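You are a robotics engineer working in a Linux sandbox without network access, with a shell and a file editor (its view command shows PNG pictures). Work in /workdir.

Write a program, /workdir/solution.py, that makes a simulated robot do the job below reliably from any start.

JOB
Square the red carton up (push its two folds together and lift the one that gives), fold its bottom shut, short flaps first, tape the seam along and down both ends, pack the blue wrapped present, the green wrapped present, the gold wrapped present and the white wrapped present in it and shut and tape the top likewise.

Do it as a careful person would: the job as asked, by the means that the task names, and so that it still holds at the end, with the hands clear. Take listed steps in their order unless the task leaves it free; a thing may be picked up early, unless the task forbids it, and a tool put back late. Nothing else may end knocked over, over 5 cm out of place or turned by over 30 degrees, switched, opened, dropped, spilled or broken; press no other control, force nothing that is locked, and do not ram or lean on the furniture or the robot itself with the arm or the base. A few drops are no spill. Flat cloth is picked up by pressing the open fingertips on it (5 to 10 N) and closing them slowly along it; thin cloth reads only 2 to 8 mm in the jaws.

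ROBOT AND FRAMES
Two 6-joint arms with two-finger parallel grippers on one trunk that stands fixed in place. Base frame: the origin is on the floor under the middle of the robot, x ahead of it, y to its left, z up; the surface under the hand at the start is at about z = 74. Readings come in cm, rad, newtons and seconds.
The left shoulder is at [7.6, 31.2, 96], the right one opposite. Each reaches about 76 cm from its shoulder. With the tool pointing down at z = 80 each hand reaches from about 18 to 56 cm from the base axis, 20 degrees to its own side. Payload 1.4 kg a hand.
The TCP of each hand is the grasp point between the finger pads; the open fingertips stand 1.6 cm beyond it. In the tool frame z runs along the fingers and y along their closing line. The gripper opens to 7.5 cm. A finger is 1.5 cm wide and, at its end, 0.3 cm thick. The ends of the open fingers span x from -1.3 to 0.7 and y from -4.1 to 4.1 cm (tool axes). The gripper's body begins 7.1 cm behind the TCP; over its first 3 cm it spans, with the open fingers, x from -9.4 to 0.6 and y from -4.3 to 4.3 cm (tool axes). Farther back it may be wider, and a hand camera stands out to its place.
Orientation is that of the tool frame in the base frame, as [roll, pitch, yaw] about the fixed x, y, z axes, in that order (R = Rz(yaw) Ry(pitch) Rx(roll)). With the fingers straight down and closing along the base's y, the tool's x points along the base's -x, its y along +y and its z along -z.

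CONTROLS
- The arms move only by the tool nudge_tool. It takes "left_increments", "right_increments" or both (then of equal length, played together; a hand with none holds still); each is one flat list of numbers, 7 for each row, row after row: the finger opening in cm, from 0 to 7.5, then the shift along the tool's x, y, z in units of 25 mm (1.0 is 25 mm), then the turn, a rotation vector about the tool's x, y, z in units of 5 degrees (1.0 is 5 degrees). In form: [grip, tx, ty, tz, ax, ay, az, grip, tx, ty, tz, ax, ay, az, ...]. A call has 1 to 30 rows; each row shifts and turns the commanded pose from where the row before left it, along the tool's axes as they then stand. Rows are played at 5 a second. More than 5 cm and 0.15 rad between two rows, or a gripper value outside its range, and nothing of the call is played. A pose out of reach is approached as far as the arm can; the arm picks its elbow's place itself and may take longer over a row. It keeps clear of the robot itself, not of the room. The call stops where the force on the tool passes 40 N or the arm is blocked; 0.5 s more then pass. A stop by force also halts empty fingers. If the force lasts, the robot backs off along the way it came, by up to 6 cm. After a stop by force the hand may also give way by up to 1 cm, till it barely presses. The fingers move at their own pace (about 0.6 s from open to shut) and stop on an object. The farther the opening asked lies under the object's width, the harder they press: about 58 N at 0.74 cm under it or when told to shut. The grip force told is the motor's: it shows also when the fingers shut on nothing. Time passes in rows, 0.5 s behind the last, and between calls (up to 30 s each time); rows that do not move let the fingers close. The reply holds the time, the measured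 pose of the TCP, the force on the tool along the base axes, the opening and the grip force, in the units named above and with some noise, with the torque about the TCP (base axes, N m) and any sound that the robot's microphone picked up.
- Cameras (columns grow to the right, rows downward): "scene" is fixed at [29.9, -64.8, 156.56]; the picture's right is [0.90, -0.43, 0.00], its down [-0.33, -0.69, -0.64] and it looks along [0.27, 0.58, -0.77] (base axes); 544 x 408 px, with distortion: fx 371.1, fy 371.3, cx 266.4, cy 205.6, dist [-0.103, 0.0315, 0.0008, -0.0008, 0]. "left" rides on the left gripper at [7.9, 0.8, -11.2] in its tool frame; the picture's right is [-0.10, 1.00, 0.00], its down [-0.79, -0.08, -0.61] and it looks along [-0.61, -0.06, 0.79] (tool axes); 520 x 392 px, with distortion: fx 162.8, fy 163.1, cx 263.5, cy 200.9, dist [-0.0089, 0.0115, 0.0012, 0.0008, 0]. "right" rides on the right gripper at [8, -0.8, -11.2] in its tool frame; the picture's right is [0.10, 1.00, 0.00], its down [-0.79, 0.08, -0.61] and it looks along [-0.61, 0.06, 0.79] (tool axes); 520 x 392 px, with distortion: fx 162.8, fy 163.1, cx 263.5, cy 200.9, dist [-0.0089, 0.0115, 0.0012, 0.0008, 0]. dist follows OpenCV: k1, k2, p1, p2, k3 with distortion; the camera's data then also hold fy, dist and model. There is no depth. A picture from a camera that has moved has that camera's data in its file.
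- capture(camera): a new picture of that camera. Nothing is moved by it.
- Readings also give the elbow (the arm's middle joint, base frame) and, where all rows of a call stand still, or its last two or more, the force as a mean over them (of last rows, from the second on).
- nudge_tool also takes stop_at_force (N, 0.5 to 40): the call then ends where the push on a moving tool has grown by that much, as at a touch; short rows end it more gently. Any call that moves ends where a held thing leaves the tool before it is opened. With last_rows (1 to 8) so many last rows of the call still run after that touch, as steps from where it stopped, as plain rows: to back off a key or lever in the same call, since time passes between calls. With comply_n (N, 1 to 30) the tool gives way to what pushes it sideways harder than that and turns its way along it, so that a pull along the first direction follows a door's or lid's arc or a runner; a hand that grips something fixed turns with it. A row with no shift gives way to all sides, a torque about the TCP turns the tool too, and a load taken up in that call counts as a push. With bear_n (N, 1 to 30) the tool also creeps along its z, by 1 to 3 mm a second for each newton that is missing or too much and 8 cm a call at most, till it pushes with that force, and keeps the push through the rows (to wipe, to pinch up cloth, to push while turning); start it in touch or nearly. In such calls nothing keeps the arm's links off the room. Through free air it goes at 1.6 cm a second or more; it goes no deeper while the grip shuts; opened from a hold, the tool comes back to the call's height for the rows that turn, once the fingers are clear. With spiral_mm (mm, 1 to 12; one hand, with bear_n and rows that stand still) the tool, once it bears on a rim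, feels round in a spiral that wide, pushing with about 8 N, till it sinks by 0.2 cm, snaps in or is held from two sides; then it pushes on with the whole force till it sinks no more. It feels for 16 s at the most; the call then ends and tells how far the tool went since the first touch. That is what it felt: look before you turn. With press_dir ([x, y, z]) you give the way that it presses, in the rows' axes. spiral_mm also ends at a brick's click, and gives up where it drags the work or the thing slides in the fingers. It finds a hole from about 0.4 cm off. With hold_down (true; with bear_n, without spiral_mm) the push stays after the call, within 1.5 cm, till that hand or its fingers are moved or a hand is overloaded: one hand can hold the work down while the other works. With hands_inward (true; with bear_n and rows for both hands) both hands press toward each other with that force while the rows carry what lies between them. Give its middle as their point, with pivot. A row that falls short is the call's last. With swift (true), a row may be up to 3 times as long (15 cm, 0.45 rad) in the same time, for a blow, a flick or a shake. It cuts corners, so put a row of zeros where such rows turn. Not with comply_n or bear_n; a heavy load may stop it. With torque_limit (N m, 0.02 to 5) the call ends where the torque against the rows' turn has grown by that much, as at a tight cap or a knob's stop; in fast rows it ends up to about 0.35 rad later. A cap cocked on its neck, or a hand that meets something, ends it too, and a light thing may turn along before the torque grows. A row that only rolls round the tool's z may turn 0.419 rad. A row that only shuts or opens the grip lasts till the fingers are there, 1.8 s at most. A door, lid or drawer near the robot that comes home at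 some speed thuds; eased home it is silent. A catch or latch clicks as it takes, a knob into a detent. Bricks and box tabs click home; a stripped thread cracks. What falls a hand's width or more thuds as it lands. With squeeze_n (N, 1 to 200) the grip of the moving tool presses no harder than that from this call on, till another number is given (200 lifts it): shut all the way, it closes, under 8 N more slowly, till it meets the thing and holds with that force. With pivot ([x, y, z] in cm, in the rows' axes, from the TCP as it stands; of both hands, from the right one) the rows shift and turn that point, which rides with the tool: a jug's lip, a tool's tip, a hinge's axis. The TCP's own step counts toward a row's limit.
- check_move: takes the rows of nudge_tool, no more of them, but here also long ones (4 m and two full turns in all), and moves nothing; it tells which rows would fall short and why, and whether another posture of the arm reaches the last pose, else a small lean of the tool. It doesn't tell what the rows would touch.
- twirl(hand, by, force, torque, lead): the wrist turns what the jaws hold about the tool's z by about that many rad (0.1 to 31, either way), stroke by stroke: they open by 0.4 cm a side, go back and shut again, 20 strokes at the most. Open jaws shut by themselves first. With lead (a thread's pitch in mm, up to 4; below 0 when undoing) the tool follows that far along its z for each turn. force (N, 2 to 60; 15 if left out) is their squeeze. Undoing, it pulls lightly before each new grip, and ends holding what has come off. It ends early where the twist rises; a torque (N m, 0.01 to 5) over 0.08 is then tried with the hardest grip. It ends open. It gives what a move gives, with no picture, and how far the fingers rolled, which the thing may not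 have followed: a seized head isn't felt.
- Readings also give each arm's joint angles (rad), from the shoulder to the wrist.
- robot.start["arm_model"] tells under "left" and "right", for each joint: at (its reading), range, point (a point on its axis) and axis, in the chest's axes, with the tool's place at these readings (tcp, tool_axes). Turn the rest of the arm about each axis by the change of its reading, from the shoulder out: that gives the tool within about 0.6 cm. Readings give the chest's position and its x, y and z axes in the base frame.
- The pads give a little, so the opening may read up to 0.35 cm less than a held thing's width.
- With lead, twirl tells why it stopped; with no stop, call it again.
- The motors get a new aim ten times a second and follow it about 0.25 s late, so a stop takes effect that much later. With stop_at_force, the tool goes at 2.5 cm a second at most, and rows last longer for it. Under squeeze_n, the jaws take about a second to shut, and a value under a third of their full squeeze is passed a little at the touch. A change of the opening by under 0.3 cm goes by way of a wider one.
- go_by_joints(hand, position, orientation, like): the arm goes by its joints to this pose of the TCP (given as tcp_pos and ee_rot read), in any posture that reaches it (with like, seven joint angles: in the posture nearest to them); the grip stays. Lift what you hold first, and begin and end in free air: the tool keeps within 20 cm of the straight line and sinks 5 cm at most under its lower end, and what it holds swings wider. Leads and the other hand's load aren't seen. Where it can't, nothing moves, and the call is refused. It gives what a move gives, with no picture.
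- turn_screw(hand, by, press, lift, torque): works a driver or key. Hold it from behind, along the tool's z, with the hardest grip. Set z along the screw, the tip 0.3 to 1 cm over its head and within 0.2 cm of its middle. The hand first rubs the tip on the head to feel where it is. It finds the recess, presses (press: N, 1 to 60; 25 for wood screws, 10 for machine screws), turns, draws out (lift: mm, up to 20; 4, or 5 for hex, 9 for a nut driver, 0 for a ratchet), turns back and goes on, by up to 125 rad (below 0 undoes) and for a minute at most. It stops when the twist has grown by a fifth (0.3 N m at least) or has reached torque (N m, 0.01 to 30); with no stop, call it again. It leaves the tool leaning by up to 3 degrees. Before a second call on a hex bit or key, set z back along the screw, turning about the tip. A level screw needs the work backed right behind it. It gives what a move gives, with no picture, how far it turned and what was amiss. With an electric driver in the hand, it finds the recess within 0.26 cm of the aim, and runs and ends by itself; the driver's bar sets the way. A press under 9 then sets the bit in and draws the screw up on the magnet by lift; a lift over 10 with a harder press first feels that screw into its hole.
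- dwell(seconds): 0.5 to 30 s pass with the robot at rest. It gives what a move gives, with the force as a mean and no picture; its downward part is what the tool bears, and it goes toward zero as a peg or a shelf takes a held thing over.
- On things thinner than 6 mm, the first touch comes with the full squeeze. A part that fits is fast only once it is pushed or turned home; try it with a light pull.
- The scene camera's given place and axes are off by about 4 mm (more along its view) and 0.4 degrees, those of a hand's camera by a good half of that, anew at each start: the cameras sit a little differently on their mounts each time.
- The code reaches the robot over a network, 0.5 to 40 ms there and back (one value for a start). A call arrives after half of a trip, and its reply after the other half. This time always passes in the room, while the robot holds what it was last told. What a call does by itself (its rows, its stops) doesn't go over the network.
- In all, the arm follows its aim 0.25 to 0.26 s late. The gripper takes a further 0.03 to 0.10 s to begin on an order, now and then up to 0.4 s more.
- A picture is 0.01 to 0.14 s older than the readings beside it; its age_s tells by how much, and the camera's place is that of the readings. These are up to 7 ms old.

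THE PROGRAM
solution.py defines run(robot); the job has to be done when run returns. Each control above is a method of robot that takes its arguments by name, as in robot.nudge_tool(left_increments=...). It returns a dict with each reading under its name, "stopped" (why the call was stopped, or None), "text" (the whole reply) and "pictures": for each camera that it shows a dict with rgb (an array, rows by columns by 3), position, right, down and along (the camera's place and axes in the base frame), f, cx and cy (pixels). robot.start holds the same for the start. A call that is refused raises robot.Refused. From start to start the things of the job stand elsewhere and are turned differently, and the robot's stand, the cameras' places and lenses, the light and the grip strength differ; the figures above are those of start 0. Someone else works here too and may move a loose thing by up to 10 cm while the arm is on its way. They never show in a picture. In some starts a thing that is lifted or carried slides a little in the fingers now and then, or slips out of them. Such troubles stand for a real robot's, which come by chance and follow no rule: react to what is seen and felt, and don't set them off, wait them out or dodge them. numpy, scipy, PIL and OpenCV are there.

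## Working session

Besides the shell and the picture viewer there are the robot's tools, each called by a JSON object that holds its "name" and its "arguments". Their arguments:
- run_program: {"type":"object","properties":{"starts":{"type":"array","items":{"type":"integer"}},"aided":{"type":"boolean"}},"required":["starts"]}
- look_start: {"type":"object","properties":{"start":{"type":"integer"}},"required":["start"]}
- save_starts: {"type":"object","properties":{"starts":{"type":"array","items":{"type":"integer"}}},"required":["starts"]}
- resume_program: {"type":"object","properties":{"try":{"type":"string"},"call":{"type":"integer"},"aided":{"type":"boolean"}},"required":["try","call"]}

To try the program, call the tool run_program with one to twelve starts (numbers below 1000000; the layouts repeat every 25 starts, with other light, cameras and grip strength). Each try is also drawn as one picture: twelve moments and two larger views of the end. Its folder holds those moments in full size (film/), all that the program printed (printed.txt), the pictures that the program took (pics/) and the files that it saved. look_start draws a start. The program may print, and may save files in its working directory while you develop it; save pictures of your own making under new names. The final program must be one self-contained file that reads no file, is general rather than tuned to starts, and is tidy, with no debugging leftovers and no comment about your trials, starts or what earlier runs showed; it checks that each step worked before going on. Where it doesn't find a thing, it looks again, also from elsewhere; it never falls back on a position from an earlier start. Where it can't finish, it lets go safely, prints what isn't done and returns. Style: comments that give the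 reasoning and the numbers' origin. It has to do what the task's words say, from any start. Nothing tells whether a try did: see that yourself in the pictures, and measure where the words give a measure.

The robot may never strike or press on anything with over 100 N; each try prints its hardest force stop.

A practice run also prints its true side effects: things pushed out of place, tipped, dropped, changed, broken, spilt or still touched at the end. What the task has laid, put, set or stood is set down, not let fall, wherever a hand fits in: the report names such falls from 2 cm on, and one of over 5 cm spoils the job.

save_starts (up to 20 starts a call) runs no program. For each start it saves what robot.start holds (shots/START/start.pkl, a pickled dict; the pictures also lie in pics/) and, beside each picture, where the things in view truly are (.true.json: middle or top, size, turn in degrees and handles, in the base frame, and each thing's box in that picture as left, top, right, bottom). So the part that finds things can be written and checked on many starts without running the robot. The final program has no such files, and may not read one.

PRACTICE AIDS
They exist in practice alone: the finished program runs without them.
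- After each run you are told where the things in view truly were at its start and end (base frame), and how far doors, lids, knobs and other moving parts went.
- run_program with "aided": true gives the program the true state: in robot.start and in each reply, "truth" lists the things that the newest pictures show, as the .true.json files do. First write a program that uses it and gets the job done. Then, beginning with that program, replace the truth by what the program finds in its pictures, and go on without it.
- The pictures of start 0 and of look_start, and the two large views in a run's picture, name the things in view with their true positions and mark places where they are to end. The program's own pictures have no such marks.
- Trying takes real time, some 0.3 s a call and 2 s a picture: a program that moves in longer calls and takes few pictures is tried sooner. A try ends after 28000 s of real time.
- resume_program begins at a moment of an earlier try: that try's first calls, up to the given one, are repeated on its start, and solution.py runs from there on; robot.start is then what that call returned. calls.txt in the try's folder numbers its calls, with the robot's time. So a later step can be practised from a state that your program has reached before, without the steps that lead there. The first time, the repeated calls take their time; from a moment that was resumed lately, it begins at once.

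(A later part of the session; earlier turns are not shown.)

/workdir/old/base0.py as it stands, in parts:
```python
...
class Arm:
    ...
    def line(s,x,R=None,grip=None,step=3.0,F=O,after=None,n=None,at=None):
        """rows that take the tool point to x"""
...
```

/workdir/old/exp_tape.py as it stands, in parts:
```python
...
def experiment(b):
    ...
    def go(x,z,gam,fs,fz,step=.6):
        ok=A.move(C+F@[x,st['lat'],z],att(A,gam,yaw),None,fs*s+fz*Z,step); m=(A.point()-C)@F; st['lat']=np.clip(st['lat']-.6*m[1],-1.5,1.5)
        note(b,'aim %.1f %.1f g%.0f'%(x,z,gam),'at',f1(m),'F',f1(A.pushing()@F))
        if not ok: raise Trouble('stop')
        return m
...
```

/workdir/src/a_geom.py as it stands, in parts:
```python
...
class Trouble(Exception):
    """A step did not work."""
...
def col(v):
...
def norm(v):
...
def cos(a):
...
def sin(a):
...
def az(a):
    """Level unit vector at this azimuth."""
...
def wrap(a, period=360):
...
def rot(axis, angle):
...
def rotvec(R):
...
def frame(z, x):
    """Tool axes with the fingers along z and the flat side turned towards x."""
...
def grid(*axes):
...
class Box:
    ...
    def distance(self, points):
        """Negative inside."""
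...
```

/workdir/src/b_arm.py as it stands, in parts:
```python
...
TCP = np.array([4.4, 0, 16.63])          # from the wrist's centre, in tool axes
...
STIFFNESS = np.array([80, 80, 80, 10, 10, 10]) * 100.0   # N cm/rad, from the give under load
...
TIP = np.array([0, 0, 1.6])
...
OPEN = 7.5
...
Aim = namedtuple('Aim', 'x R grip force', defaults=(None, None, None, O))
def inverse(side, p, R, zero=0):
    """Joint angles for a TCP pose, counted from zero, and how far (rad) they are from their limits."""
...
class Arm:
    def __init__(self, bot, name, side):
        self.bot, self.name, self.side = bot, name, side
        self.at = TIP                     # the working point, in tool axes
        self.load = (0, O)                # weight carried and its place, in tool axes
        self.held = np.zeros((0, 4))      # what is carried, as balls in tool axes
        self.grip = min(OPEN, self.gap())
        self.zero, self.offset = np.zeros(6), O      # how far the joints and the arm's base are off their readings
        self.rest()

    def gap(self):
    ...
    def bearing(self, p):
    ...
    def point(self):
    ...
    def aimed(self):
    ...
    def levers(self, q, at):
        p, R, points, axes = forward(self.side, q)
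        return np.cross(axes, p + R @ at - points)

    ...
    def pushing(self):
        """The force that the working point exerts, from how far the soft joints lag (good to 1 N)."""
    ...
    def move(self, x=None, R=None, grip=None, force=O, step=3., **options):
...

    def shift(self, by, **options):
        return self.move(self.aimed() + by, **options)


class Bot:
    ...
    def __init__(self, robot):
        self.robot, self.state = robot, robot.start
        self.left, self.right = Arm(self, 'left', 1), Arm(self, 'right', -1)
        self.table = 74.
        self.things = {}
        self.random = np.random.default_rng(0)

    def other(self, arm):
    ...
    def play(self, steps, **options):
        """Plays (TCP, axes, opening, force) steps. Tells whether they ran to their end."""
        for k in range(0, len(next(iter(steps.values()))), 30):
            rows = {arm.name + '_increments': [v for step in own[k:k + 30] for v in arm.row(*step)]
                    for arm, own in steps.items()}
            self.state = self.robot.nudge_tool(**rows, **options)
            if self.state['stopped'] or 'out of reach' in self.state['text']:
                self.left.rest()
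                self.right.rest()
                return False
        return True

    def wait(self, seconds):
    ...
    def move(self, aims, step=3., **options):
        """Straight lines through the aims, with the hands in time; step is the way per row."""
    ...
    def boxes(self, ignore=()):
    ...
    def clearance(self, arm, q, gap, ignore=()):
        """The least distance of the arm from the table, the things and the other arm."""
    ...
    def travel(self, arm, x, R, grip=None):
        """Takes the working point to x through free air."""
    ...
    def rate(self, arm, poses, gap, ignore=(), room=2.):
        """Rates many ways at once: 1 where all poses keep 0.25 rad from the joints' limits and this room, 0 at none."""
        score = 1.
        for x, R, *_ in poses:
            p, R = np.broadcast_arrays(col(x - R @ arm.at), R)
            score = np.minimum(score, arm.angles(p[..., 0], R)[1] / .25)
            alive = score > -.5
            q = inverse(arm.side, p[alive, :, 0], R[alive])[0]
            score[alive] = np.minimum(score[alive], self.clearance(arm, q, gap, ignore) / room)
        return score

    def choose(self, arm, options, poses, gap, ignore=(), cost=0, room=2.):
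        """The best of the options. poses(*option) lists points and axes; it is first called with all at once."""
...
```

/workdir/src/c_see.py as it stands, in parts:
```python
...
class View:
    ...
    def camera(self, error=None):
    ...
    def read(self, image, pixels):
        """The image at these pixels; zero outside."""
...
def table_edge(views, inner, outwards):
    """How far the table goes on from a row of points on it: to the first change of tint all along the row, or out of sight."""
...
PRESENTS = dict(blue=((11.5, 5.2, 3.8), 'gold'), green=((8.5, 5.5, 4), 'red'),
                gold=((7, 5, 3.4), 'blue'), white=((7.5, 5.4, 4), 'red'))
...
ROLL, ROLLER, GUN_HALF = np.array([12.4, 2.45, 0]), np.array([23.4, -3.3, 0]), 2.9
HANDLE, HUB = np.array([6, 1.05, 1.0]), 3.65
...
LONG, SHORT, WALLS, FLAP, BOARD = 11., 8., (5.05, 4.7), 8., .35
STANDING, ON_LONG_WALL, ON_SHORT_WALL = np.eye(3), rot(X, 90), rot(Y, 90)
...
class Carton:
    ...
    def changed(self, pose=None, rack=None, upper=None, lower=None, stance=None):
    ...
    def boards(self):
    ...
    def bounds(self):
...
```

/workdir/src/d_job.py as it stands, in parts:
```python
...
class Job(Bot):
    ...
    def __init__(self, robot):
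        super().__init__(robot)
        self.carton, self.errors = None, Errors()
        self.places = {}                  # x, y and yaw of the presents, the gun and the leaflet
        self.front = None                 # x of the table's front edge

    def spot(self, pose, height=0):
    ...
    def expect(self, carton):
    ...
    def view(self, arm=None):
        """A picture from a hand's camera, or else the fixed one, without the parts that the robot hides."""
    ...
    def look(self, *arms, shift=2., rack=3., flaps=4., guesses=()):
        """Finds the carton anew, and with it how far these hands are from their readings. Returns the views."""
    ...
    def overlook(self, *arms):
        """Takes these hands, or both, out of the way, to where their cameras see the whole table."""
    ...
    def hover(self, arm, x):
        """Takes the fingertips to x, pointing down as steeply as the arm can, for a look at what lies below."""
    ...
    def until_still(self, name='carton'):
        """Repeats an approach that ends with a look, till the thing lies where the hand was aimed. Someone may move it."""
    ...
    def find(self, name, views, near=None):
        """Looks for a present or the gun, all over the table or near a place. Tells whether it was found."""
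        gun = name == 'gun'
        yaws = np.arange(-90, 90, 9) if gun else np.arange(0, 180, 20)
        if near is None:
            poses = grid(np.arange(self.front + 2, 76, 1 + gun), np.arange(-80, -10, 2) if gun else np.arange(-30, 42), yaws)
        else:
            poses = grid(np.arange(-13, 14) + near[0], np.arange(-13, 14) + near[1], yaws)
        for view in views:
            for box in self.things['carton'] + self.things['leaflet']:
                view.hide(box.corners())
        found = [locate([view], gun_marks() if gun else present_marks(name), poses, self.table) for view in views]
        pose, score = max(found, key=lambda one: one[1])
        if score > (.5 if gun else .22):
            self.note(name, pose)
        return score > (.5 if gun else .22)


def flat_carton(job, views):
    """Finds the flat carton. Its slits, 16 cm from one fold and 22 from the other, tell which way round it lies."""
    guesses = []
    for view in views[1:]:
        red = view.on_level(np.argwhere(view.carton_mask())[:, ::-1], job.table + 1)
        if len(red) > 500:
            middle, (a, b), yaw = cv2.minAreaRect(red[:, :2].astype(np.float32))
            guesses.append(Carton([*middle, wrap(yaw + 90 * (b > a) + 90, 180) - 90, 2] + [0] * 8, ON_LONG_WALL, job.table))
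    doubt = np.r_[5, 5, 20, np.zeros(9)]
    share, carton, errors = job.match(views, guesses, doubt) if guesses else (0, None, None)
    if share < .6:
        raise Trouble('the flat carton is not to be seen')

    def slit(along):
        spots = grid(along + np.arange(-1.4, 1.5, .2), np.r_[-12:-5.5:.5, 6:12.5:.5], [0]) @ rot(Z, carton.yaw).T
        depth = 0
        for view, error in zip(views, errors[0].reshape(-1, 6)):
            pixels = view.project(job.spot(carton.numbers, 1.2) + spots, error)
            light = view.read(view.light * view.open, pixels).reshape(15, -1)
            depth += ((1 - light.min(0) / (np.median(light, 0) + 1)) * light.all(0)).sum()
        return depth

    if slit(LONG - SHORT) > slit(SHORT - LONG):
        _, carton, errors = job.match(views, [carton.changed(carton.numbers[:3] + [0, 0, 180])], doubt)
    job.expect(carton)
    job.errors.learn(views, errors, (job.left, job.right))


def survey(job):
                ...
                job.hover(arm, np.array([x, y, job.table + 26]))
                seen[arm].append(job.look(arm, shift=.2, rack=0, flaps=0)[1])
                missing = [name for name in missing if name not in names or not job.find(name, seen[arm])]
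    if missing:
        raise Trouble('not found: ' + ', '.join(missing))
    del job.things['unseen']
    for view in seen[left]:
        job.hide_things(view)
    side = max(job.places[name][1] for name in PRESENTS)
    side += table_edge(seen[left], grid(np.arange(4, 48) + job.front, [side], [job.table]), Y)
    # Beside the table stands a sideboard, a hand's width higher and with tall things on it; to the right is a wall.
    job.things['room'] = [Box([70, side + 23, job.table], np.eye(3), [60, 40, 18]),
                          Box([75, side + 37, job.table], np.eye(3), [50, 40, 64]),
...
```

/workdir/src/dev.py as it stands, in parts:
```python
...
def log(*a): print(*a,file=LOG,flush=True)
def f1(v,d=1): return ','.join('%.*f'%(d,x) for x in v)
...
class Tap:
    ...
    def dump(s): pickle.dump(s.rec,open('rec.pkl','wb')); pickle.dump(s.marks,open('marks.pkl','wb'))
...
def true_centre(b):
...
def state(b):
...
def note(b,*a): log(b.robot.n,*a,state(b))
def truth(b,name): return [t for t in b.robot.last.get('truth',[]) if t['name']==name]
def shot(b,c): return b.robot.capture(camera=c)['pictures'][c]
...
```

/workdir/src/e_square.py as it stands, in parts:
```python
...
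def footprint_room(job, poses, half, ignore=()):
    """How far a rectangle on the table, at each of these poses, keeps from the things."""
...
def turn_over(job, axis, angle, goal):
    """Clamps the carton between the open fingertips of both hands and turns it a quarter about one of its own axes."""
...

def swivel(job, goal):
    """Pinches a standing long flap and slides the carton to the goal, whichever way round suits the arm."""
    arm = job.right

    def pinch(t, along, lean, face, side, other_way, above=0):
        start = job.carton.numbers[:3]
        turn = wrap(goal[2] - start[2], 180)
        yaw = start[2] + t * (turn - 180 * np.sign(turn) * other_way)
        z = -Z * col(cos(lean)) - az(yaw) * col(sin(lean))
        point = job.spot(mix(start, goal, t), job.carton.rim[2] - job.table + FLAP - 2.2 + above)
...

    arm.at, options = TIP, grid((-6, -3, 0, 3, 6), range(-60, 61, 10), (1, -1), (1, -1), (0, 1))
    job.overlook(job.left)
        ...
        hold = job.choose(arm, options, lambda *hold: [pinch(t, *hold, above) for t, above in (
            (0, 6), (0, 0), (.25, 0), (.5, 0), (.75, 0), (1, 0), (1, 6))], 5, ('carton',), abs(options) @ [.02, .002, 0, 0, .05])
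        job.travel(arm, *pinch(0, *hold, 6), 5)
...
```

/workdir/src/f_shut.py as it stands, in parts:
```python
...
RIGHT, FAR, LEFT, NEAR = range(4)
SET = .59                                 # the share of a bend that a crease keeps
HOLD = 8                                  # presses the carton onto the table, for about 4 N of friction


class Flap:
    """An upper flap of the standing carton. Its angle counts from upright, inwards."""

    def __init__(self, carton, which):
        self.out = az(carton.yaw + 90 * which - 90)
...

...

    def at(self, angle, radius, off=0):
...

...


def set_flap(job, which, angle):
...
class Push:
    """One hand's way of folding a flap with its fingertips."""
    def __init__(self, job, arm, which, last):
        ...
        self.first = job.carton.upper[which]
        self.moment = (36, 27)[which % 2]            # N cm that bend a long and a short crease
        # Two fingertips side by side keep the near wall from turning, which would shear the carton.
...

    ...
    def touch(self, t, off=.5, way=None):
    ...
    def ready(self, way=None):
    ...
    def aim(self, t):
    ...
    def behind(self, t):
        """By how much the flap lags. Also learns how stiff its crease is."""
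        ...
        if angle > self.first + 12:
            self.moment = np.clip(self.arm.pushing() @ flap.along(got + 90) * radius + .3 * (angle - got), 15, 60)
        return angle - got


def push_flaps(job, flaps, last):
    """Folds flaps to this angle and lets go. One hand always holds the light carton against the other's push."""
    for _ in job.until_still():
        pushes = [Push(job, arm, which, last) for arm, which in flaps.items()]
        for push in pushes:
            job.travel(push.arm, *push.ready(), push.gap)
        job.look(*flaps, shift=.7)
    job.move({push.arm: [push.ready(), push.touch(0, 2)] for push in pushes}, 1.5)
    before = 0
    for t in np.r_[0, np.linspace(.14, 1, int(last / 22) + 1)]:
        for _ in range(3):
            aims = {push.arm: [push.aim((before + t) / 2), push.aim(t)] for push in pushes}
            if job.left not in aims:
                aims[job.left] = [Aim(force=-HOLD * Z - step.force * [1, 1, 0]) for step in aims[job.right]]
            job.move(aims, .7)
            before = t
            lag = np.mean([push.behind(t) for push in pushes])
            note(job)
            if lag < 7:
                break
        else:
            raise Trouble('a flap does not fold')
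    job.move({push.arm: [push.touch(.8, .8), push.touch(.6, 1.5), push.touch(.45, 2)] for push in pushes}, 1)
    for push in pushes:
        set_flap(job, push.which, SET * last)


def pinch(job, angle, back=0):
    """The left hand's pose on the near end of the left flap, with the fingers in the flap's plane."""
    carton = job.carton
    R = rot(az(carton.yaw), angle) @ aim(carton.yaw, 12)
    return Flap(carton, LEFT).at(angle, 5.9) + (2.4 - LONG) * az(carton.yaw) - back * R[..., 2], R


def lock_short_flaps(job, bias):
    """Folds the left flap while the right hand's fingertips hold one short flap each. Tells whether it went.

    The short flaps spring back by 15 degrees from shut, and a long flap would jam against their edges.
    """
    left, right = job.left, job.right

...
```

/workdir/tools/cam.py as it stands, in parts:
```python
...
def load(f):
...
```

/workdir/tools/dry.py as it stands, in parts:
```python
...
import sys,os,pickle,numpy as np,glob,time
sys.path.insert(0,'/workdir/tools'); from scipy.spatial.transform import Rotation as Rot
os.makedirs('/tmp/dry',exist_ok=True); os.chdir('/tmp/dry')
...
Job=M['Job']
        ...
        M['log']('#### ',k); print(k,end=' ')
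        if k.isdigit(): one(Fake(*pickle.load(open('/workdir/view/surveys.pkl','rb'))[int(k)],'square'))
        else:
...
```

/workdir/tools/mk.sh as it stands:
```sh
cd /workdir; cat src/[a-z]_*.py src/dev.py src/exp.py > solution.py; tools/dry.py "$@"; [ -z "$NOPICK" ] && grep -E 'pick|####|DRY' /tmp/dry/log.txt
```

```bash
cd /workdir; python3 - <<'E'
import re
def sub(f,a,b,n=1):
    s=open(f).read(); assert a in s,(f,a); open(f,'w').write(s.replace(a,b,n))
# rating by wrist lag
sub('src/b_arm.py','''        for x, R, *_ in poses:
            p, R = np.broadcast_arrays(col(x - R @ arm.at), R)
            score = np.minimum(score, arm.angles(p[..., 0], R)[1] / .25)
            alive = score > -.5
            q = inverse(arm.side, p[alive, :, 0], R[alive])[0]
            score[alive] = np.minimum(score[alive], self.clearance(arm, q, gap, ignore) / room)
''','''        for x, R, _, force in (Aim(*pose) for pose in poses):
            p, R = np.broadcast_arrays(col(x - R @ arm.at), R)
            score = np.minimum(score, arm.angles(p[..., 0], R)[1] / .25)
            alive = score > -.5
            q = inverse(arm.side, p[alive, :, 0], R[alive])[0]
            # An arm counts as blocked once a joint gives way by 10.5 degrees.
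            give = np.degrees(abs(arm.levers(q, arm.at) @ force) / STIFFNESS).max(-1)
            score[alive] = np.minimum(score[alive], np.minimum(self.clearance(arm, q, gap, ignore) / room, (10.5 - give) / 2))
''')
sub('src/b_arm.py',"return np.cross(axes, p + R @ at - points)","return np.cross(axes, (p + R @ at)[..., None, :] - points)")
sub('src/b_arm.py',"self.things = {}\n","self.things, self.heard = {}, ''\n")
sub('src/b_arm.py',"            if self.state['stopped'] or","            self.heard += ''.join(line for line in self.state['text'].splitlines() if line.startswith('heard'))\n            if self.state['stopped'] or")
sub('src/b_arm.py','''    def shift(self, by, **options):''','''    def carry(self, balls=(), load=(0, O)):
        self.held, self.load = np.reshape(balls, (-1, 4)), load

    def shift(self, by, **options):''')
sub('src/b_arm.py','''        self.load = (0, O)                # weight carried and its place, in tool axes
        self.held = np.zeros((0, 4))      # what is carried, as balls in tool axes
''','''        self.carry()
''')
sub('src/b_arm.py','''    def carry(self, balls=(), load=(0, O)):
''','''    def carry(self, balls=(), load=(0, O)):
        """Notes what the hand holds, in tool axes: balls that cover it, and its weight with the place of that."""
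''')
# job
sub('src/d_job.py',"        self.front = None                 # x of the table's front edge\n","        self.front = self.side = None     # x of the table's front edge and y of its left one\n        self.work = None                  # x, y and yaw of the carton while it is folded, taped and packed\n        self.home = None                  # where the gun belongs\n")
sub('src/d_job.py','''    side = max(job.places[name][1] for name in PRESENTS)
    side += table_edge(seen[left], grid(np.arange(4, 48) + job.front, [side], [job.table]), Y)
''','''    side = max(job.places[name][1] for name in PRESENTS)
    job.side = side = side + table_edge(seen[left], grid(np.arange(4, 48) + job.front, [side], [job.table]), Y)
''')
s=open('src/d_job.py').read()
s+='''    # Here both arms reach all round the carton, and the gun gets behind it, with room to spare.
    job.work, job.home = np.array([max(41, job.front + 10), -5, -33]), job.places['gun']
'''
s=s.replace('''def flat_carton(''','''def flat_carton(''').replace('''        return score > (.5 if gun else .22)
''','''        return score > (.5 if gun else .22)

    def spy(self, name, arm):
        """Finds a present or the gun anew, from where the hand is, or else from other places."""
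        if self.find(name, [self.view(arm)], self.places[name]):
            return
        last = self.places[name]
        for x, y in ((last[0] - 8, last[1]), (34, last[1] + 12), (34, last[1] - 12), (48, last[1] / 2)):
            self.hover(arm, np.array([min(x, 50), y, self.table + 28]))
            if self.find(name, [self.view(arm), self.view()]):
                return
        raise Trouble('the %s is not to be found' % name)
''')
open('src/d_job.py','w').write(s)

s=open('src/f_shut.py').read()
a=s.index('def push_flaps'); 
s=s[:a]+'''def push_flaps(job, flaps, last):
    """Folds two opposite flaps to this angle and lets go. Each hand holds the light carton against the other's push."""
    for _ in job.until_still():
        pushes = [Push(job, arm, which, last) for arm, which in zip((job.right, job.left), flaps)]
        for push in pushes:
            job.travel(push.arm, *push.ready(), push.gap)
        job.look(job.left, job.right, shift=.7)
    job.move({push.arm: [push.ready(), push.touch(0, 2)] for push in pushes}, 1.5)
    before = 0
    for t in np.r_[0, np.linspace(.14, 1, int(last / 22) + 1)]:
        for _ in range(3):
            job.move({push.arm: [push.aim((before + t) / 2), push.aim(t)] for push in pushes}, .7)
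            before = t
            lags = [push.behind(t) for push in pushes]
            note(job)
            if (max(lags) if t == 1 else np.mean(lags)) < 6:
                break
        if np.mean(lags) > 10:
            raise Trouble('a flap does not fold')
    job.wait(25)
    job.move({push.arm: [push.touch(.8, .8), push.touch(.6, 1.5), push.touch(.45, 2)] for push in pushes}, 1)
    for push in pushes:
        set_flap(job, push.which, SET * last)


def lock_short_flaps(job, bias):
    """Folds the left flap while the right hand's fingertips hold one short flap each. Tells whether it went.

    The short flaps spring back by 15 degrees from shut, and a long flap would jam against their edges.
    """
    left, right, last = job.left, job.right, 66

    def press(heading, dip, above):
        return job.carton.at(bias, -.8, above), aim(job.carton.yaw + heading, dip)

    def pinch(dip, angle, back=0):
        # On the flap's near end and in its plane: a pinch bends it without pushing the carton away.
        R = rot(az(job.carton.yaw), angle) @ aim(job.carton.yaw, dip)
        return Flap(job.carton, LEFT).at(angle, 5.9) + (2.4 - LONG) * az(job.carton.yaw) - back * R[..., 2], R

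    options, dips = grid((76, 82, 88), range(50, 71, 4)), grid(range(12, 43, 5))
    for _ in job.until_still():
        first, job.things['carton'] = job.carton.upper[LEFT], job.carton.boards()
        dip = job.choose(left, dips, lambda dip: [pinch(dip, first, 6), pinch(dip, last), pinch(dip, SET * last, 6)],
                         2, ('carton', 'arm'), dips[:, 0] / 100)[0]
        job.travel(left, *pinch(dip, first, 6), 4)
        way = job.choose(right, options, lambda *way: [press(*way, 4), press(*way, 7)], OPEN, cost=abs(options - [85, 54]) @ [.01, .01])
        job.travel(right, *press(*way, 5), OPEN)
        job.look(left, right, shift=.7, flaps=(4, 8, 4, 8))
    first, miss, along = job.carton.upper[LEFT], O, az(job.carton.yaw)
    job.move({right: [press(*way, 4)], left: [pinch(dip, first, 4)]}, 1)
    # The arms come to rest some millimetres off their aim, and here 6 mm are all there is to spare.
    for above, force in ((3.2, 0), (2.6, 0), (-.7, 3)):
        miss = miss + .7 * (right.point() - press(*way, 0)[0]) @ along * along
        right.move(press(*way, above)[0] - miss, force=-force * Z, step=.6)
    note(job, 'pressed', f1(right.point() - press(*way, -.7)[0]))
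    left.move(*pinch(dip, first), step=1)
    left.move(grip=0)
    for angles in ((10, 20), (30,), (42, 54, last)):
        job.move({left: [Aim(*pinch(dip, angle), force=-2 * Z) for angle in angles]}, 1)
        note(job, 'pinch', angles[-1], f1(left.point() - left.aimed()), f1(rotvec(left.pose()[1] @ left.R.T)))
        # A jammed flap levers the carton up, and the hand with it.
        jammed = (left.point() - left.aimed())[2] > 1.2
        if jammed:
            break
    if jammed:
        left.move(*pinch(dip, 0), step=1)
    else:
        job.wait(10)
        left.move(*pinch(dip, SET * last), step=1)
        for which, angle in ((LEFT, SET * last), (FAR, 85), (NEAR, 85)):
            set_flap(job, which, angle)
    left.move(grip=3)
    left.shift(-6 * left.R[:, 2], step=1.5)
    right.move(right.aimed() - 3 * right.R[:, 2], step=1)
    right.move(*press(*way, 8))
    return not jammed


def shut(job):
    """Folds the upper flaps, the short ones first. The long ones are left standing like a roof."""
    push_flaps(job, (FAR, NEAR), 127)
    if not any(lock_short_flaps(job, bias) for bias in (0, 0, .6, -.6, 1.1, -1.1)):
        raise Trouble('the left flap jams on the short ones')
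    push_flaps(job, (RIGHT, LEFT), 92)
    job.look(job.left, job.right, shift=.7, flaps=(10, 0, 10, 0))
    if min(job.carton.upper[[LEFT, RIGHT]]) < 38:
        raise Trouble('the long flaps sprang open')
'''
s=s.replace("HOLD = 8                                  # presses the carton onto the table, for about 4 N of friction\n","")
s=s.replace("SET = .59                                 # the share of a bend that a crease keeps","SET = .59                                 # the share of a bend that a crease keeps, after it was held for 25 s")
s=s.replace("self.moment = (36, 27)[which % 2]  ","self.moment = MOMENTS[which % 2]").replace("            # N cm that bend a long and a short crease","").replace("MOMENTS[which % 2]          # N cm that bend a long and a short crease","MOMENTS[which % 2]")
s=s.replace("\n\n\nclass Flap","\nMOMENTS = 36, 27                          # N cm that bend a long and a short crease\n\n\nclass Flap")
s=s.replace("+ .3 * (angle - got), 15, 60)","+ .3 * (angle - got),\n                                  .85 * MOMENTS[self.which % 2], 60)")
open('src/f_shut.py','w').write(s)
E
grep -n "MOMENTS" src/f_shut.py
cat > src/g_tape.py <<'E'


# ---------------------------------------------------------------- taping
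GUN_BALLS = np.array([(-4, 0, 0, 2), (0, 0, 0, 2), (4, 0, 0, 2), (*ROLL, 5.7), (19, -1.5, 0, 2), (*ROLLER, 1.25)])
GUN_WEIGHT = 4.4
# The gun lies with its roller away from the robot, and can be taken there only with the camera towards the handle's end.
# Held so, its way along the seam is longer than the arm's; with the camera towards the roller there is room to spare.
FETCHING, TAPING = -1, 1


def on_handle(job, pose, face, above=0):
    """The right hand on the gun's handle, close to the roll, where the gun's weight twists it least."""
    ahead = az(pose[2])
    return job.spot(pose, GUN_HALF - .3 + above) + 4.5 * ahead, frame(ahead * sin(15) - Z * cos(15), face * ahead)


def gun_in_hand(job, face):
    """The middle of the handle and the gun's axes, in tool axes."""
    x, R = on_handle(job, O, face)
    return (job.spot(O, GUN_HALF) - x) @ R, R.T


def take_gun(job, face):
    arm = job.right
    for _ in job.until_still('gun'):
        arm.at = O
        job.travel(arm, *on_handle(job, job.places['gun'], face, 13), 6)
        job.spy('gun', arm)
    arm.at = O
    job.travel(arm, *on_handle(job, job.places['gun'], face, 7), 6)
    for above in (3.5, 0):
        arm.move(*on_handle(job, job.places['gun'], face, above), step=1)
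    arm.move(grip=0)
    if abs(arm.gap() - 2 * HANDLE[1]) > .6:
        raise Trouble('the hand missed the gun')
    note(job, 'gun gap', arm.gap(), f1(job.places['gun']), gun_truth(job))
    middle, axes = gun_in_hand(job, face)
    arm.carry(np.c_[middle + GUN_BALLS[:, :3] @ axes.T, GUN_BALLS[:, 3]], (GUN_WEIGHT, middle + axes @ (10 * X)))
    del job.things['gun']
    arm.shift(6 * Z, step=1)


def lay_gun(job, pose, face):
    arm = job.right
    arm.at = O
    job.travel(arm, *on_handle(job, pose, face, 6))
    arm.move(*on_handle(job, pose, face, .5), step=1)
    # The table takes the weight before the fingers open.
    arm.carry()
    arm.move(*on_handle(job, pose, face, 0), step=.25)
    arm.move(grip=6)
    arm.shift(8 * Z, step=1.5)
    job.note('gun', pose)


def gun_stand(job):
    """A free place on the table where the gun lies across the arm's way, and can be held from either side."""
    arm, poses = job.right, grid(np.arange(job.front + 3, 58, 2), np.arange(-72, -24, 2), range(-130, 131, 10))
    balls = job.spot(poses.T, GUN_HALF)[:, None] + GUN_BALLS[:, :3] @ np.swapaxes(rot(Z, poses[:, 2]), 1, 2)
    room = [balls[..., 0] - job.front, balls[..., 1] - job.side + 97, norm(balls[..., :2] - job.work[:2]) - 24]
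    room = (np.min(room + [box.distance(balls) for box in job.boxes(('gun',))], 0) - GUN_BALLS[:, 3]).min(1)
    poses, room, arm.at = poses[room > 0], room[room > 0], O
    return job.choose(arm, poses, lambda *pose: [on_handle(job, pose, face, above) for face in (FETCHING, TAPING) for above in (0, 13)],
                      6, ('gun', 'arm'), np.maximum(1 - room / 4, 0) + norm(poses - job.home) / 300, .5)


class Roller:
    """The gun's roller on its way over the carton, from the far wall to the near one."""

    def __init__(self, job):
        self.job, self.arm, self.aside = job, job.right, 0
        middle, self.axes = gun_in_hand(job, TAPING)
        self.arm.at = middle + self.axes @ ROLLER

    def pose(self, along, above, slope):
        """The gun stands in the seam's plane, with its handle rising towards the robot by this slope."""
        carton = self.job.carton
        return carton.at(along, self.aside, above), rot(Z, carton.yaw) @ rot(Y, slope) @ rot(X, 90) @ self.axes.T

    def go(self, along, above, slope, ahead=0, down=0, step=.6):
        """Returns where the roller has got to, along the seam and above the rim."""
        carton = self.job.carton
        if not self.arm.move(*self.pose(along, above, slope), force=ahead * az(carton.yaw) - down * Z, step=step):
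            raise Trouble('the gun was stopped')
        got = (self.arm.point() - carton.rim) @ rot(Z, carton.yaw)
        self.aside = np.clip(self.aside - .6 * got[1], -1.5, 1.5)
        log(self.job.robot.n, 'aim %.1f %.1f g%.0f' % (along, above, slope), 'at', f1(got), 'F', f1(self.arm.pushing() @ rot(Z, carton.yaw)), roller_truth(self.job))
        return got[0], got[2]


def flatten(job):
    """Presses the roof flat with one fingertip on each flap, and holds the carton so."""
    arm = job.left

    def press(heading, dip, above, gap=None, force=0):
        z = aim(job.carton.yaw + heading, dip)[..., 2]
        return Aim(job.carton.at(-6, 0, above), frame(z, np.cross(az(job.carton.yaw + 90 + .7 * heading), z)), gap, -force * Z)

    arm.at, options = TIP, grid(range(-40, 1, 10), range(50, 71, 4))
    for _ in job.until_still():
        heading, dip = job.choose(arm, options, lambda heading, dip: [press(heading, dip - 6, 9), press(heading, dip, .4, force=16)],
                                  OPEN, ('carton', 'arm'), abs(options[:, 0] + 20) / 100)
        job.travel(arm, *press(heading, dip - 6, 9)[:2], OPEN)
        job.look(arm, shift=.7, flaps=(6, 0, 6, 0))
    ridge = 4.3 / np.tan(np.radians(min(job.carton.upper[[LEFT, RIGHT]])))
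    for step in (press(heading, dip - 6, ridge + 2), press(heading, dip - 4, ridge, force=1), press(heading, dip - 2, .6 * ridge, force=6),
                 press(heading, dip, .6, 5, 12), press(heading, dip, .4, force=16)):
        if not job.move({arm: [step]}, 1):
            raise Trouble('the left hand was stopped on the roof')
        note(job, 'flatten', f1((arm.point() - job.carton.rim) @ rot(Z, job.carton.yaw)), f1(arm.pushing()))
    if (arm.point() - job.carton.rim)[2] > 1.5:
        raise Trouble('the flaps do not go down')
    job.expect(job.carton.changed(upper=[90] * 4))
    job.look(arm, shift=.7, flaps=0)


def hold_aside(job):
    """Moves the left hand from the seam to the carton's left side, out of the gun's way."""
    arm, carton = job.left, job.carton
    ahead = az(carton.yaw)

    def press(along, heading, dip, above, force=O):
        return Aim(carton.at(along, 6.3, above), aim(carton.yaw + heading, dip), 0, force)

    arm.move(force=O, step=1)
    job.move({arm: [Aim(arm.aimed() + 4 * Z), Aim(arm.aimed() + 5 * Z + 6 * az(carton.yaw + 90), grip=0)]}, 1.5)
    job.things['gun'] = [Box(carton.at(-10, 0, 18), rot(Z, carton.yaw), [52, 2 * GUN_HALF, 32])]
    options = grid((-5, -2, 1), range(-80, -29, 10), range(46, 67, 4))
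    way = job.choose(arm, options, lambda *way: [press(*way, 4), press(*way, .4, -14 * Z - 2.5 * ahead)], 0, ('carton', 'arm'), room=1)
    del job.things['gun']
    job.travel(arm, *press(*way, 4)[:2], 0)
    if not job.move({arm: [press(*way, .5, -Z), press(*way, .4, -14 * Z)]}, 1):
        raise Trouble('the left hand was stopped on the carton')


def run_tape(job):
    """Lays one strip up the far wall, along the seam and down the near wall. It sticks where the roller bears 4 N or more."""
    roller, wall = Roller(job), LONG + BOARD + GUN_BALLS[-1, 3]
    job.travel(job.right, *roller.pose(wall + 3, 9, 62))
    flatten(job)
    shot(job, 'left')
    # At this slope the gun's neck clears the carton's edge.
    roller.go(wall + 2.2, 2, 66, step=1.5)
    roller.go(wall + 2.2, -5, 74, step=1)
    s, z = roller.go(wall, -5, 74, -1.5)
    for above, slope, push in ((-5, 74, 3.5), (-5, 74, 5.5), (-3.8, 71, 5.5), (-2.6, 68, 5.5), (-1.4, 65, 5.5), (-1, 63, 2.5)):
        s, z = roller.go(s, above, slope, -push)
    shot(job, 'left')
    # Round the edges it goes lightly, or the soft arm would jump.
    far = s
    for above in np.arange(-.4, 3, .4):
        s, z = roller.go(far, above, 62, -2)
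        if s < far - 1.2:
            break
    top = roller.go(s, 1.2, 60, 0, 3)[1]
    for along in (s, 9, 7.5, 6):
        top = roller.go(along, top, 60, -.7, 6)[1]
    # The tape now holds the flaps down.
    hold_aside(job)
    for along in np.arange(3.5, -9.1, -2.5):
        top = roller.go(along, top, 54 + along, -.7, 6, 1)[1]
    for along in np.arange(-9.8, -15, -.5):
        s, z = roller.go(along, top, 42, 0, 2.5)
        if z < top - 1.2:
            break
    else:
        raise Trouble('the roller did not find the near edge')
    s, z = roller.go(-wall, -1.7, 42, 2, .5)
    job.left.move(force=-14 * Z - 2.5 * az(job.carton.yaw), step=1)
    for above, push in ((-1.9, 4), (-1.9, 5.5), (-2.8, 5.5), (-3.7, 5.5), (-4.6, 5.5), (-5.4, 5.5)):
        roller.go(s, above, 42, push, 1)
    # Tipped on, the gun brings its blade down on the tape.
    for slope in range(46, 71, 4):
        job.heard = ''
        roller.go(s, -5.4, slope, 3)
        if 'snap' in job.heard:
            break
    roller.go(s - 3, -5, slope, step=1)
    roller.go(s - 4, 5, slope, step=2)
    job.left.move(force=O, step=1)
    job.left.shift(6 * Z + 8 * az(job.carton.yaw + 90), step=2)
    job.look(job.left, flaps=0)


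def turn_gun(job):
    take_gun(job, FETCHING)
    lay_gun(job, gun_stand(job), FETCHING)


def tape(job):
    take_gun(job, TAPING)
    run_tape(job)
    lay_gun(job, job.places['gun'], TAPING)


def return_gun(job):
    take_gun(job, FETCHING)
    lay_gun(job, job.home, FETCHING)
E
cat > src/h_pack.py <<'E'


# ---------------------------------------------------------------- the presents
SQUEEZE = 20                              # N: holds a present, and does not crush it
PACKING_DIPS = range(48, 61, 4)
ZONE = np.hypot(LONG, SHORT) + 3          # the carton is swivelled within this radius


def hand_middle(dip):
    """How far the TCP lies ahead of the middle of the hand's shadow, which begins with the camera."""
    return (8.6 * sin(dip) + 11.8 * cos(dip) + 2 - np.maximum(9.4 * sin(dip) - 7.1 * cos(dip), 3.5)) / 2


def hold_ahead(name, dip):
    """How far ahead of its middle a present is held, so that the hand with it passes the carton's flaps."""
    return np.maximum(hand_middle(dip) + PRESENTS[name][0][0] / 2 + 1.2 - LONG, 0)


def on_present(job, name, pose, turn, dip, above=0):
    """A hand across a present's width, 1 cm under its top. turn is 0 or 180, for the end from which it comes."""
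    heading = pose[2] + turn
    return job.spot(pose, PRESENTS[name][0][2] - 1 + above) + az(heading) * col(hold_ahead(name, dip)), aim(heading, dip)


def holds(job, arm, name, pose, options):
    """Rates ways (turn, dip) of taking a present at a pose."""
    arm.at = O
    return job.rate(arm, [on_present(job, name, pose, *options, above) for above in (0, 3, 7)], 6.4, (name, 'arm'), .6)


def best_hold(job, arm, name, dips):
    options = grid((0, 180), dips)
    score = holds(job, arm, name, job.places[name], options.T) - abs(options[:, 1] - 56) / 100
    return score.max(), options[score.argmax()]


def take_present(job, arm, name, dips):
    """Lifts a present, and returns the hand's dip."""
    for _ in job.until_still(name):
        score, way = best_hold(job, arm, name, dips)
        log('   hold', name, arm.name, '%.2f' % score, way)
        if score < -.4:
            raise Trouble('the %s present cannot be reached' % name)
        job.travel(arm, *on_present(job, name, job.places[name], *way, 7), OPEN)
        job.spy(name, arm)
    pose, size = job.places[name], PRESENTS[name][0]
    way = best_hold(job, arm, name, way[1:])[1]
    job.travel(arm, *on_present(job, name, pose, *way, 6), OPEN)
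    x = on_present(job, name, pose, *way)[0]
    arm.move(x + 3.5 * Z, step=1)
    # The jaws have 1 cm to spare on each side, so the way down makes up for the arm's lag.
    arm.move(x - .7 * (arm.point() - arm.aimed()) * [1, 1, 0], step=1)
    arm.move(grip=0, squeeze_n=SQUEEZE)
    note(job, 'took', name, 'gap %.2f' % arm.gap(), f1(pose), present_truth(job, name))
    if abs(arm.gap() - size[1]) > .6:
        raise Trouble('the hand missed the %s present' % name)
    balls = job.spot(pose, 2) + grid(np.linspace(-1, 1, 3) * (size[0] / 2 - 1.5), (-1, 1), [0]) @ rot(Z, pose[2]).T
    arm.carry(np.c_[(balls - x) @ arm.R, [2] * 6])
    del job.things[name]
    if not arm.shift(5 * Z, step=1.5):
        raise Trouble('the %s present was not lifted' % name)
    return way[1]


def release(arm, gap):
    arm.move(force=-1.5 * Z, step=.3)
    arm.move(grip=gap, squeeze_n=200)
    arm.carry()


def free_place(job, arm, name, dip):
    """A place out of the carton's way, where this hand can set a present down and the left one can take it for packing."""
    poses = grid(np.arange(job.front + 5, 62, 1.5), np.arange(-6, job.side - 4, 1.5), range(-75, 46, 15))
    half = np.array(PRESENTS[name][0][:2]) / 2
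    room = np.minimum(footprint_room(job, poses, half, (name,)) - 1.5, off_zone(job, name, poses))
    poses, room = poses[room > 0], room[room > 0]
    score = np.minimum(holds(job, arm, name, poses.T, (0, dip)), holds(job, job.left, name, poses.T, (0, 56)))
    score = np.minimum(score, .3 + room / 3) - norm(poses[:, :2] - job.places[name][:2]) / 80
    log('   place', name, '%.2f' % score.max(), poses[score.argmax()])
    return poses[score.argmax()]


def off_zone(job, name, poses):
    """How far a present at each of these poses keeps from the place where the carton is worked on."""
    local = ((job.spot(job.work) - job.spot(poses.T))[:, None] @ rot(Z, poses[:, 2]))[:, 0, :2]
    return norm(np.maximum(abs(local) - np.array(PRESENTS[name][0][:2]) / 2, 0)) - ZONE


def well_placed(job, name):
    return off_zone(job, name, job.places[name][None])[0] > -1 and best_hold(job, job.left, name, PACKING_DIPS)[0] > .15


def make_ready(job, name):
    """Moves a present that lies in the carton's way, or where it cannot be taken for packing."""
    dips = range(40, 89, 4)
    for _ in range(3):
        if well_placed(job, name):
            return
        arm = max(job.left, job.right, key=lambda arm: best_hold(job, arm, name, dips)[0] + .25 * arm.side)
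        job.overlook(job.other(arm))
        dip = take_present(job, arm, name, dips)
        held = arm.held
        arm.carry()
        pose = free_place(job, arm, name, dip)
        arm.carry(held)
        job.travel(arm, *on_present(job, name, pose, 0, dip, 6))
        arm.move(*on_present(job, name, pose, 0, dip), step=1)
        release(arm, OPEN)
        arm.shift(7 * Z, step=1.5)
        job.note(name, pose)


def clear_table(job):
    for name in sorted(PRESENTS, key=lambda name: -job.places[name][1]):
        make_ready(job, name)


def pack(job, name, side):
    """Sets a present down in the far half of the carton, on its left (side 1) or right.

    Hand and camera are almost as long as the carton, and get no present into the near half.
    """
    arm, size = job.left, PRESENTS[name][0]
    make_ready(job, name)
    dip = take_present(job, arm, name, PACKING_DIPS)
    floor = size[2] - 1 + 2 * BOARD + job.table - job.carton.rim[2]

    def over(above, tilt=0):
        return job.carton.at(hand_middle(dip - tilt), 3.3 * side, above), aim(job.carton.yaw, dip - tilt)

    # High up the arm cannot point down as steeply; tipped up, the present also passes the flaps' edges sooner.
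    tilts = grid(range(0, 17, 2))
    for _ in job.until_still():
        tilt = job.choose(arm, tilts, lambda tilt: [over(FLAP + 6, tilt)], size[1], ('carton',), tilts[:, 0] / 40)[0]
        job.travel(arm, *over(FLAP + 6, tilt))
        job.look(arm, shift=.7)
    miss = O
    for above, part in ((FLAP + 4.5, 1), (FLAP + 1, .8), (4, .5), (0, 0), (floor + 2, 0), (floor, 0)):
        x, R = over(above, tilt * part)
        arm.move(x - miss, R, step=1)
        note(job, 'down', f1((arm.point() - x) @ rot(Z, job.carton.yaw)), f1(arm.pushing()))
        if (arm.point() - x)[2] > 1.5:
            raise Trouble('the %s present does not go in' % name)
        miss = miss + .6 * (arm.point() - x) * [1, 1, 0]
    release(arm, size[1] + 1)
    note(job, 'packed', present_truth(job, name))
    job.move({arm: [over(floor + 3), over(0), over(4, tilt / 2), over(FLAP + 6, tilt)]}, 1.5)
    del job.places[name]


def pack_all(job):
    job.overlook(job.right)
    pack(job, 'blue', -1)
    pack(job, 'green', 1)
    swivel(job, job.work, True)
    job.overlook(job.right)
    pack(job, 'gold', 1)
    pack(job, 'white', -1)
E
cat >> src/dev.py <<'E'
def gun_truth(b): return ' '.join('T %s/%.0f t%s'%(f1(t['handles'][0]),t['yaw'],t['tilt']) for t in truth(b,'blue tape gun'))
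def present_truth(b,n): return ' '.join('T %s/%.0f t%s'%(f1(t['centre']),t['yaw'],t['tilt']) for t in truth(b,'wrapped present') if t['size'][0]==PRESENTS[n][0][0])
def roller_truth(b):
    T=truth(b,'blue tape gun'); C=true_centre(b)
    if not T or C is None: return ''
    F=rot(Z,b.carton.yaw); return 'T h%.1f c%.1f C %s'%(((T[0]['handles'][0]-C)@F)[1],((T[0]['centre']-C)@F)[1],f1((C-b.carton.centre)@F))
E
cat > /tmp/mksurv.py <<'E'
import pickle,numpy as np
S=pickle.load(open('/workdir/view/surveys.pkl','rb'))
for k in S:
    J=S[k][0]['job']; J['side']=J['things']['room'][0]['centre'][1]-23; J['work']=np.array([max(41,J['front']+10),-5,-33]); J['home']=J['places']['gun']; J['heard']=''; print(k,round(J['side']),end='; ')
pickle.dump(S,open('/workdir/view/surveys.pkl','wb'))
E
python3 /tmp/mksurv.py
```

```text
6:MOMENTS = 36, 27                          # N cm that bend a long and a short crease
40:        self.moment = MOMENTS[which % 2]
84:                                  .85 * MOMENTS[self.which % 2], 60)
100 29; 101 24; 102 19; 103 14; 104 29; 105 15; 106 25; 107 24; 108 24; 109 34; 110 30; 111 24; 
```

```bash
cd /workdir; cat > /tmp/ed.py <<'E'
def sub(f,a,b,n=1):
    f='/workdir/src/'+f; s=open(f).read(); assert a in s,(f,a); open(f,'w').write(s.replace(a,b,n))
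def cut(f,a,b,new):
    f='/workdir/src/'+f; s=open(f).read(); i=s.index(a); j=s.index(b,i) if b else len(s); open(f,'w').write(s[:i]+new+s[j:])
E
cp /tmp/ed.py tools/ed.py; python3 - <<'E'
import sys; sys.path.insert(0,'/workdir/tools')
from ed import *
sub('d_job.py',"np.array([max(41, job.front + 10), -5, -33])","np.array([max(41.5, job.front + 10), -13, -35])")
cut('h_pack.py','def free_place','def pack(job','''def packing_pose(job):
    """The carton lies along the right arm for packing."""
    return np.r_[job.work[:2], job.right.bearing(job.spot(job.work)) - 8]


def off_zone(job, name, poses):
    """How far a present at each of these poses keeps from the place where the carton is worked on."""
    local = ((job.spot(job.work) - job.spot(poses.T))[:, None] @ rot(Z, poses[:, 2]))[:, 0, :2]
    return norm(np.maximum(abs(local) - np.array(PRESENTS[name][0][:2]) / 2, 0)) - ZONE


def free_place(job, arm, name, dip):
    """A place out of the carton's way where this hand can set a present down, at best one from where it can be packed."""
    poses = grid(np.arange(job.front + 4, 62, 1.5), np.arange(-6, job.side - 2, 1.5), range(-90, 91, 15))
    half = np.array(PRESENTS[name][0][:2]) / 2
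    inside = np.minimum(poses[:, 0] - job.front - half @ abs(az(poses[:, 2])).T[:2], job.side - poses[:, 1] - half @ abs(az(poses[:, 2])).T[1::-1])
    room = np.min([footprint_room(job, poses, half, (name,)) - 1.5, off_zone(job, name, poses), inside], 0)
    poses, room = poses[room > -1], room[room > -1]
    if not len(poses):
        raise Trouble('there is no room for the %s present' % name)
    score = np.minimum(holds(job, arm, name, poses.T, (0, dip)), .4 + room / 3)
    with_carton = np.clip(beside_carton(job, lambda: holds(job, job.right, name, poses.T, (0, 52))), -.3, .6)
    score = np.minimum(score, .6) + with_carton * (score > 0) - norm(poses[:, :2] - job.places[name][:2]) / 150
    log('   pick place', name, '%.2f' % score.max(), '%.2f' % with_carton[score.argmax()], poses[score.argmax()])
    return poses[score.argmax()]


def beside_carton(job, rating):
    """A rating with the carton where it will stand for packing."""
    now = job.things['carton']
    job.things['carton'] = [Carton([*packing_pose(job), 90] + [0] * 8, STANDING, job.table).bounds()]
    score = rating()
    job.things['carton'] = now
    return score


def move_present(job, name):
    arm = max(job.left, job.right, key=lambda arm: best_hold(job, arm, name, MOVING_DIPS)[0] + .25 * arm.side)
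    job.overlook(job.other(arm))
    dip = take_present(job, arm, name, MOVING_DIPS)
    held = arm.held
    arm.carry()
    pose = free_place(job, arm, name, dip)
    arm.carry(held)
    job.travel(arm, *on_present(job, name, pose, 0, dip, 6))
    arm.move(*on_present(job, name, pose, 0, dip), step=1)
    release(arm, OPEN)
    arm.shift(7 * Z, step=1.5)
    job.note(name, pose)


def clear_table(job):
    """Moves the presents that lie in the carton's way, or that would be out of reach behind it."""
    for _ in range(2):
        for name in sorted(PRESENTS, key=lambda name: -job.places[name][1]):
            if off_zone(job, name, job.places[name][None])[0] < -1.2 or beside_carton(job, lambda: max(
                    best_hold(job, job.left, name, MOVING_DIPS)[0], best_hold(job, job.right, name, PACKING_DIPS)[0])) < 0:
                move_present(job, name)


''')
sub('h_pack.py',"PACKING_DIPS = range(48, 61, 4)","MOVING_DIPS, PACKING_DIPS = range(40, 89, 4), range(48, 61, 4)")
sub('h_pack.py','''    arm, size = job.left, PRESENTS[name][0]
    make_ready(job, name)
''','''    arm, size = job.right, PRESENTS[name][0]
    for _ in range(2):
        if best_hold(job, arm, name, PACKING_DIPS)[0] < .15:
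            move_present(job, name)
    job.overlook(job.left)
''')
cut('h_pack.py','def pack_all',None,'''def pack_all(job):
    swivel(job, packing_pose(job))
    pack(job, 'blue', -1)
    pack(job, 'green', 1)
    swivel(job, packing_pose(job) + [0, 0, 90], 1)
    swivel(job, packing_pose(job), 1)
    pack(job, 'gold', 1)
    pack(job, 'white', -1)
''')
sub('h_pack.py',"log('   hold'","log('   pick hold'")
sub('e_square.py','''def swivel(job, goal):
    """Pinches a standing long flap and slides the carton to the goal, whichever way round suits the arm."""''','''def swivel(job, goal, *senses):
    """Pinches a standing long flap and slides the carton to the goal, in the given sense or the one that suits the arm."""''')
sub('e_square.py','''face, side, other_way, above=0):''','''face, side, sense, above=0):''')
sub('e_square.py','''        turn = wrap(goal[2] - start[2], 180)
        yaw = start[2] + t * (turn - 180 * np.sign(turn) * other_way)
''','''        yaw = start[2] + t * sense * ((goal[2] - start[2]) * sense % 180)
''')
sub('e_square.py',"(1, -1), (1, -1), (0, 1))","(1, -1), (1, -1), senses or (1, -1))")
sub('e_square.py',"abs(options) @ [.02, .002, 0, 0, .05])","abs(options) @ [.02, .002, 0, 0, 0] + (goal[2] - job.carton.yaw) * options[:, 4] % 180 / 900)")
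E
cat > src/exp.py <<'E'
RESUME=None; LAST=None
def turn2(b): turn_over(b,Y,90,b.work+[0,0,15])
def turn3(b):
    turn_over(b,Y,90,b.work+[0,0,25]); n=b.carton.numbers; b.expect(b.carton.changed(upper=[0]*4,lower=[90]*4,stance=STANDING))
PLAN=[('survey',survey),('clear',clear_table),('square',square),('turn1',lambda b:turn_over(b,X,-90,np.r_[b.work[:2],-92])),('swivel',lambda b:swivel(b,b.work)),('shut',shut),
 ('gun',turn_gun),('tape',tape),('turn2',turn2),('turn3',turn3),('pack',pack_all),('swivel2',lambda b:swivel(b,b.work)),('shut2',shut),('tape2',tape),('back',return_gun)]
E
sed -i 's/-5,-33/-13,-35/; s/max(41,/max(41.5,/' /tmp/mksurv.py; python3 /tmp/mksurv.py >/dev/null
sed -i "s/\[int(k)\],'square'/[int(k)],'clear'/" tools/dry.py
cat >> tools/dry_patch.py <<'E'
_spy=lambda s,name,arm: setattr(arm,'dry_gap',2.1 if name=='gun' else PRESENTS[name][0][1])
Job.spy=_spy
_carry=Arm.carry
def carry(s,balls=(),load=(0,O)):
    _carry(s,balls,load)
    if not len(balls): s.dry_gap=0
Arm.carry=carry
_go=Roller.go
def go(s,along,above,slope,*a,**k):
    x,z=_go(s,along,above,slope,*a,**k); s.job.heard='snap' if slope>49 else ''
    return (x-1.5 if above>1 and x>12 and slope==62 else x),(z-1.5 if along<-11 and z>0 else z)
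Roller.go=go
E
tools/mk.sh 101
```

```text
101   line 1596 take_gun(job, FETCHING)
  line 1437 job.travel(arm, *on_handle(job, job.places['gun'], face, 13), 6)
  line 373 raise Trouble('the %s hand cannot reach %s' % (arm.name, np.round(x)))
 Trouble('the right hand cannot reach [ 54. -58.  90.]')
####  101
   pick hold blue left 1.00 [180.  56.]
   pick place blue 1.19 0.60 [35.3  6.  15. ]
   pick hold white left 1.00 [180.  56.]
   pick place white 1.10 0.60 [45.8 15.  60. ]
   pick choose left 0.91 [-2.    0.15]
   pick choose right 0.91 [-2.    0.15]
   pick choose left 0.91 [0.   0.15]
   pick choose right 0.91 [-2.    0.15]
   pick choose left 0.91 [0.   0.15]
   pick choose right 0.91 [-2.    0.15]
   pick choose left 1.00 [30. 35. 25.  1.]
DRY why [m0.12 stand/ball18 1.8] [m0.12 table/ball9 2.3] [m0.12 stand/ball18 2.9] [m0.30 stand/ball22 6.3] [m0.51 stand/ball22 6.5] [m0.42 stand/ball22 6.2] [m0.08 stand/ball22 6.0] [m0.14 stand/ball22 6.0] [m0.06 stand/ball22 5.8]
   pick choose right 0.24 [20. 25. 45. -1.]
   pick choose right 1.00 [-3. 60. -1. -1. -1.]
DRY why [m0.88 carton/ball18 4.4] [m0.90 carton/ball10 2.9] [m1.06 carton/ball17 3.6] [m0.99 carton/ball17 2.3] [m0.85 carton/ball17 0.6] [m0.68 carton/ball17 0.5]
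   pick choose right 0.32 [80. 30. 70.]
   pick choose left 1.00 [ 0. 20. 60.]
   pick choose left 1.00 [12.]
   pick choose right 0.96 [82. 54.]
   pick choose right 1.00 [70. 20. 35.]
   pick choose left 1.00 [70. 20. 35.]
```

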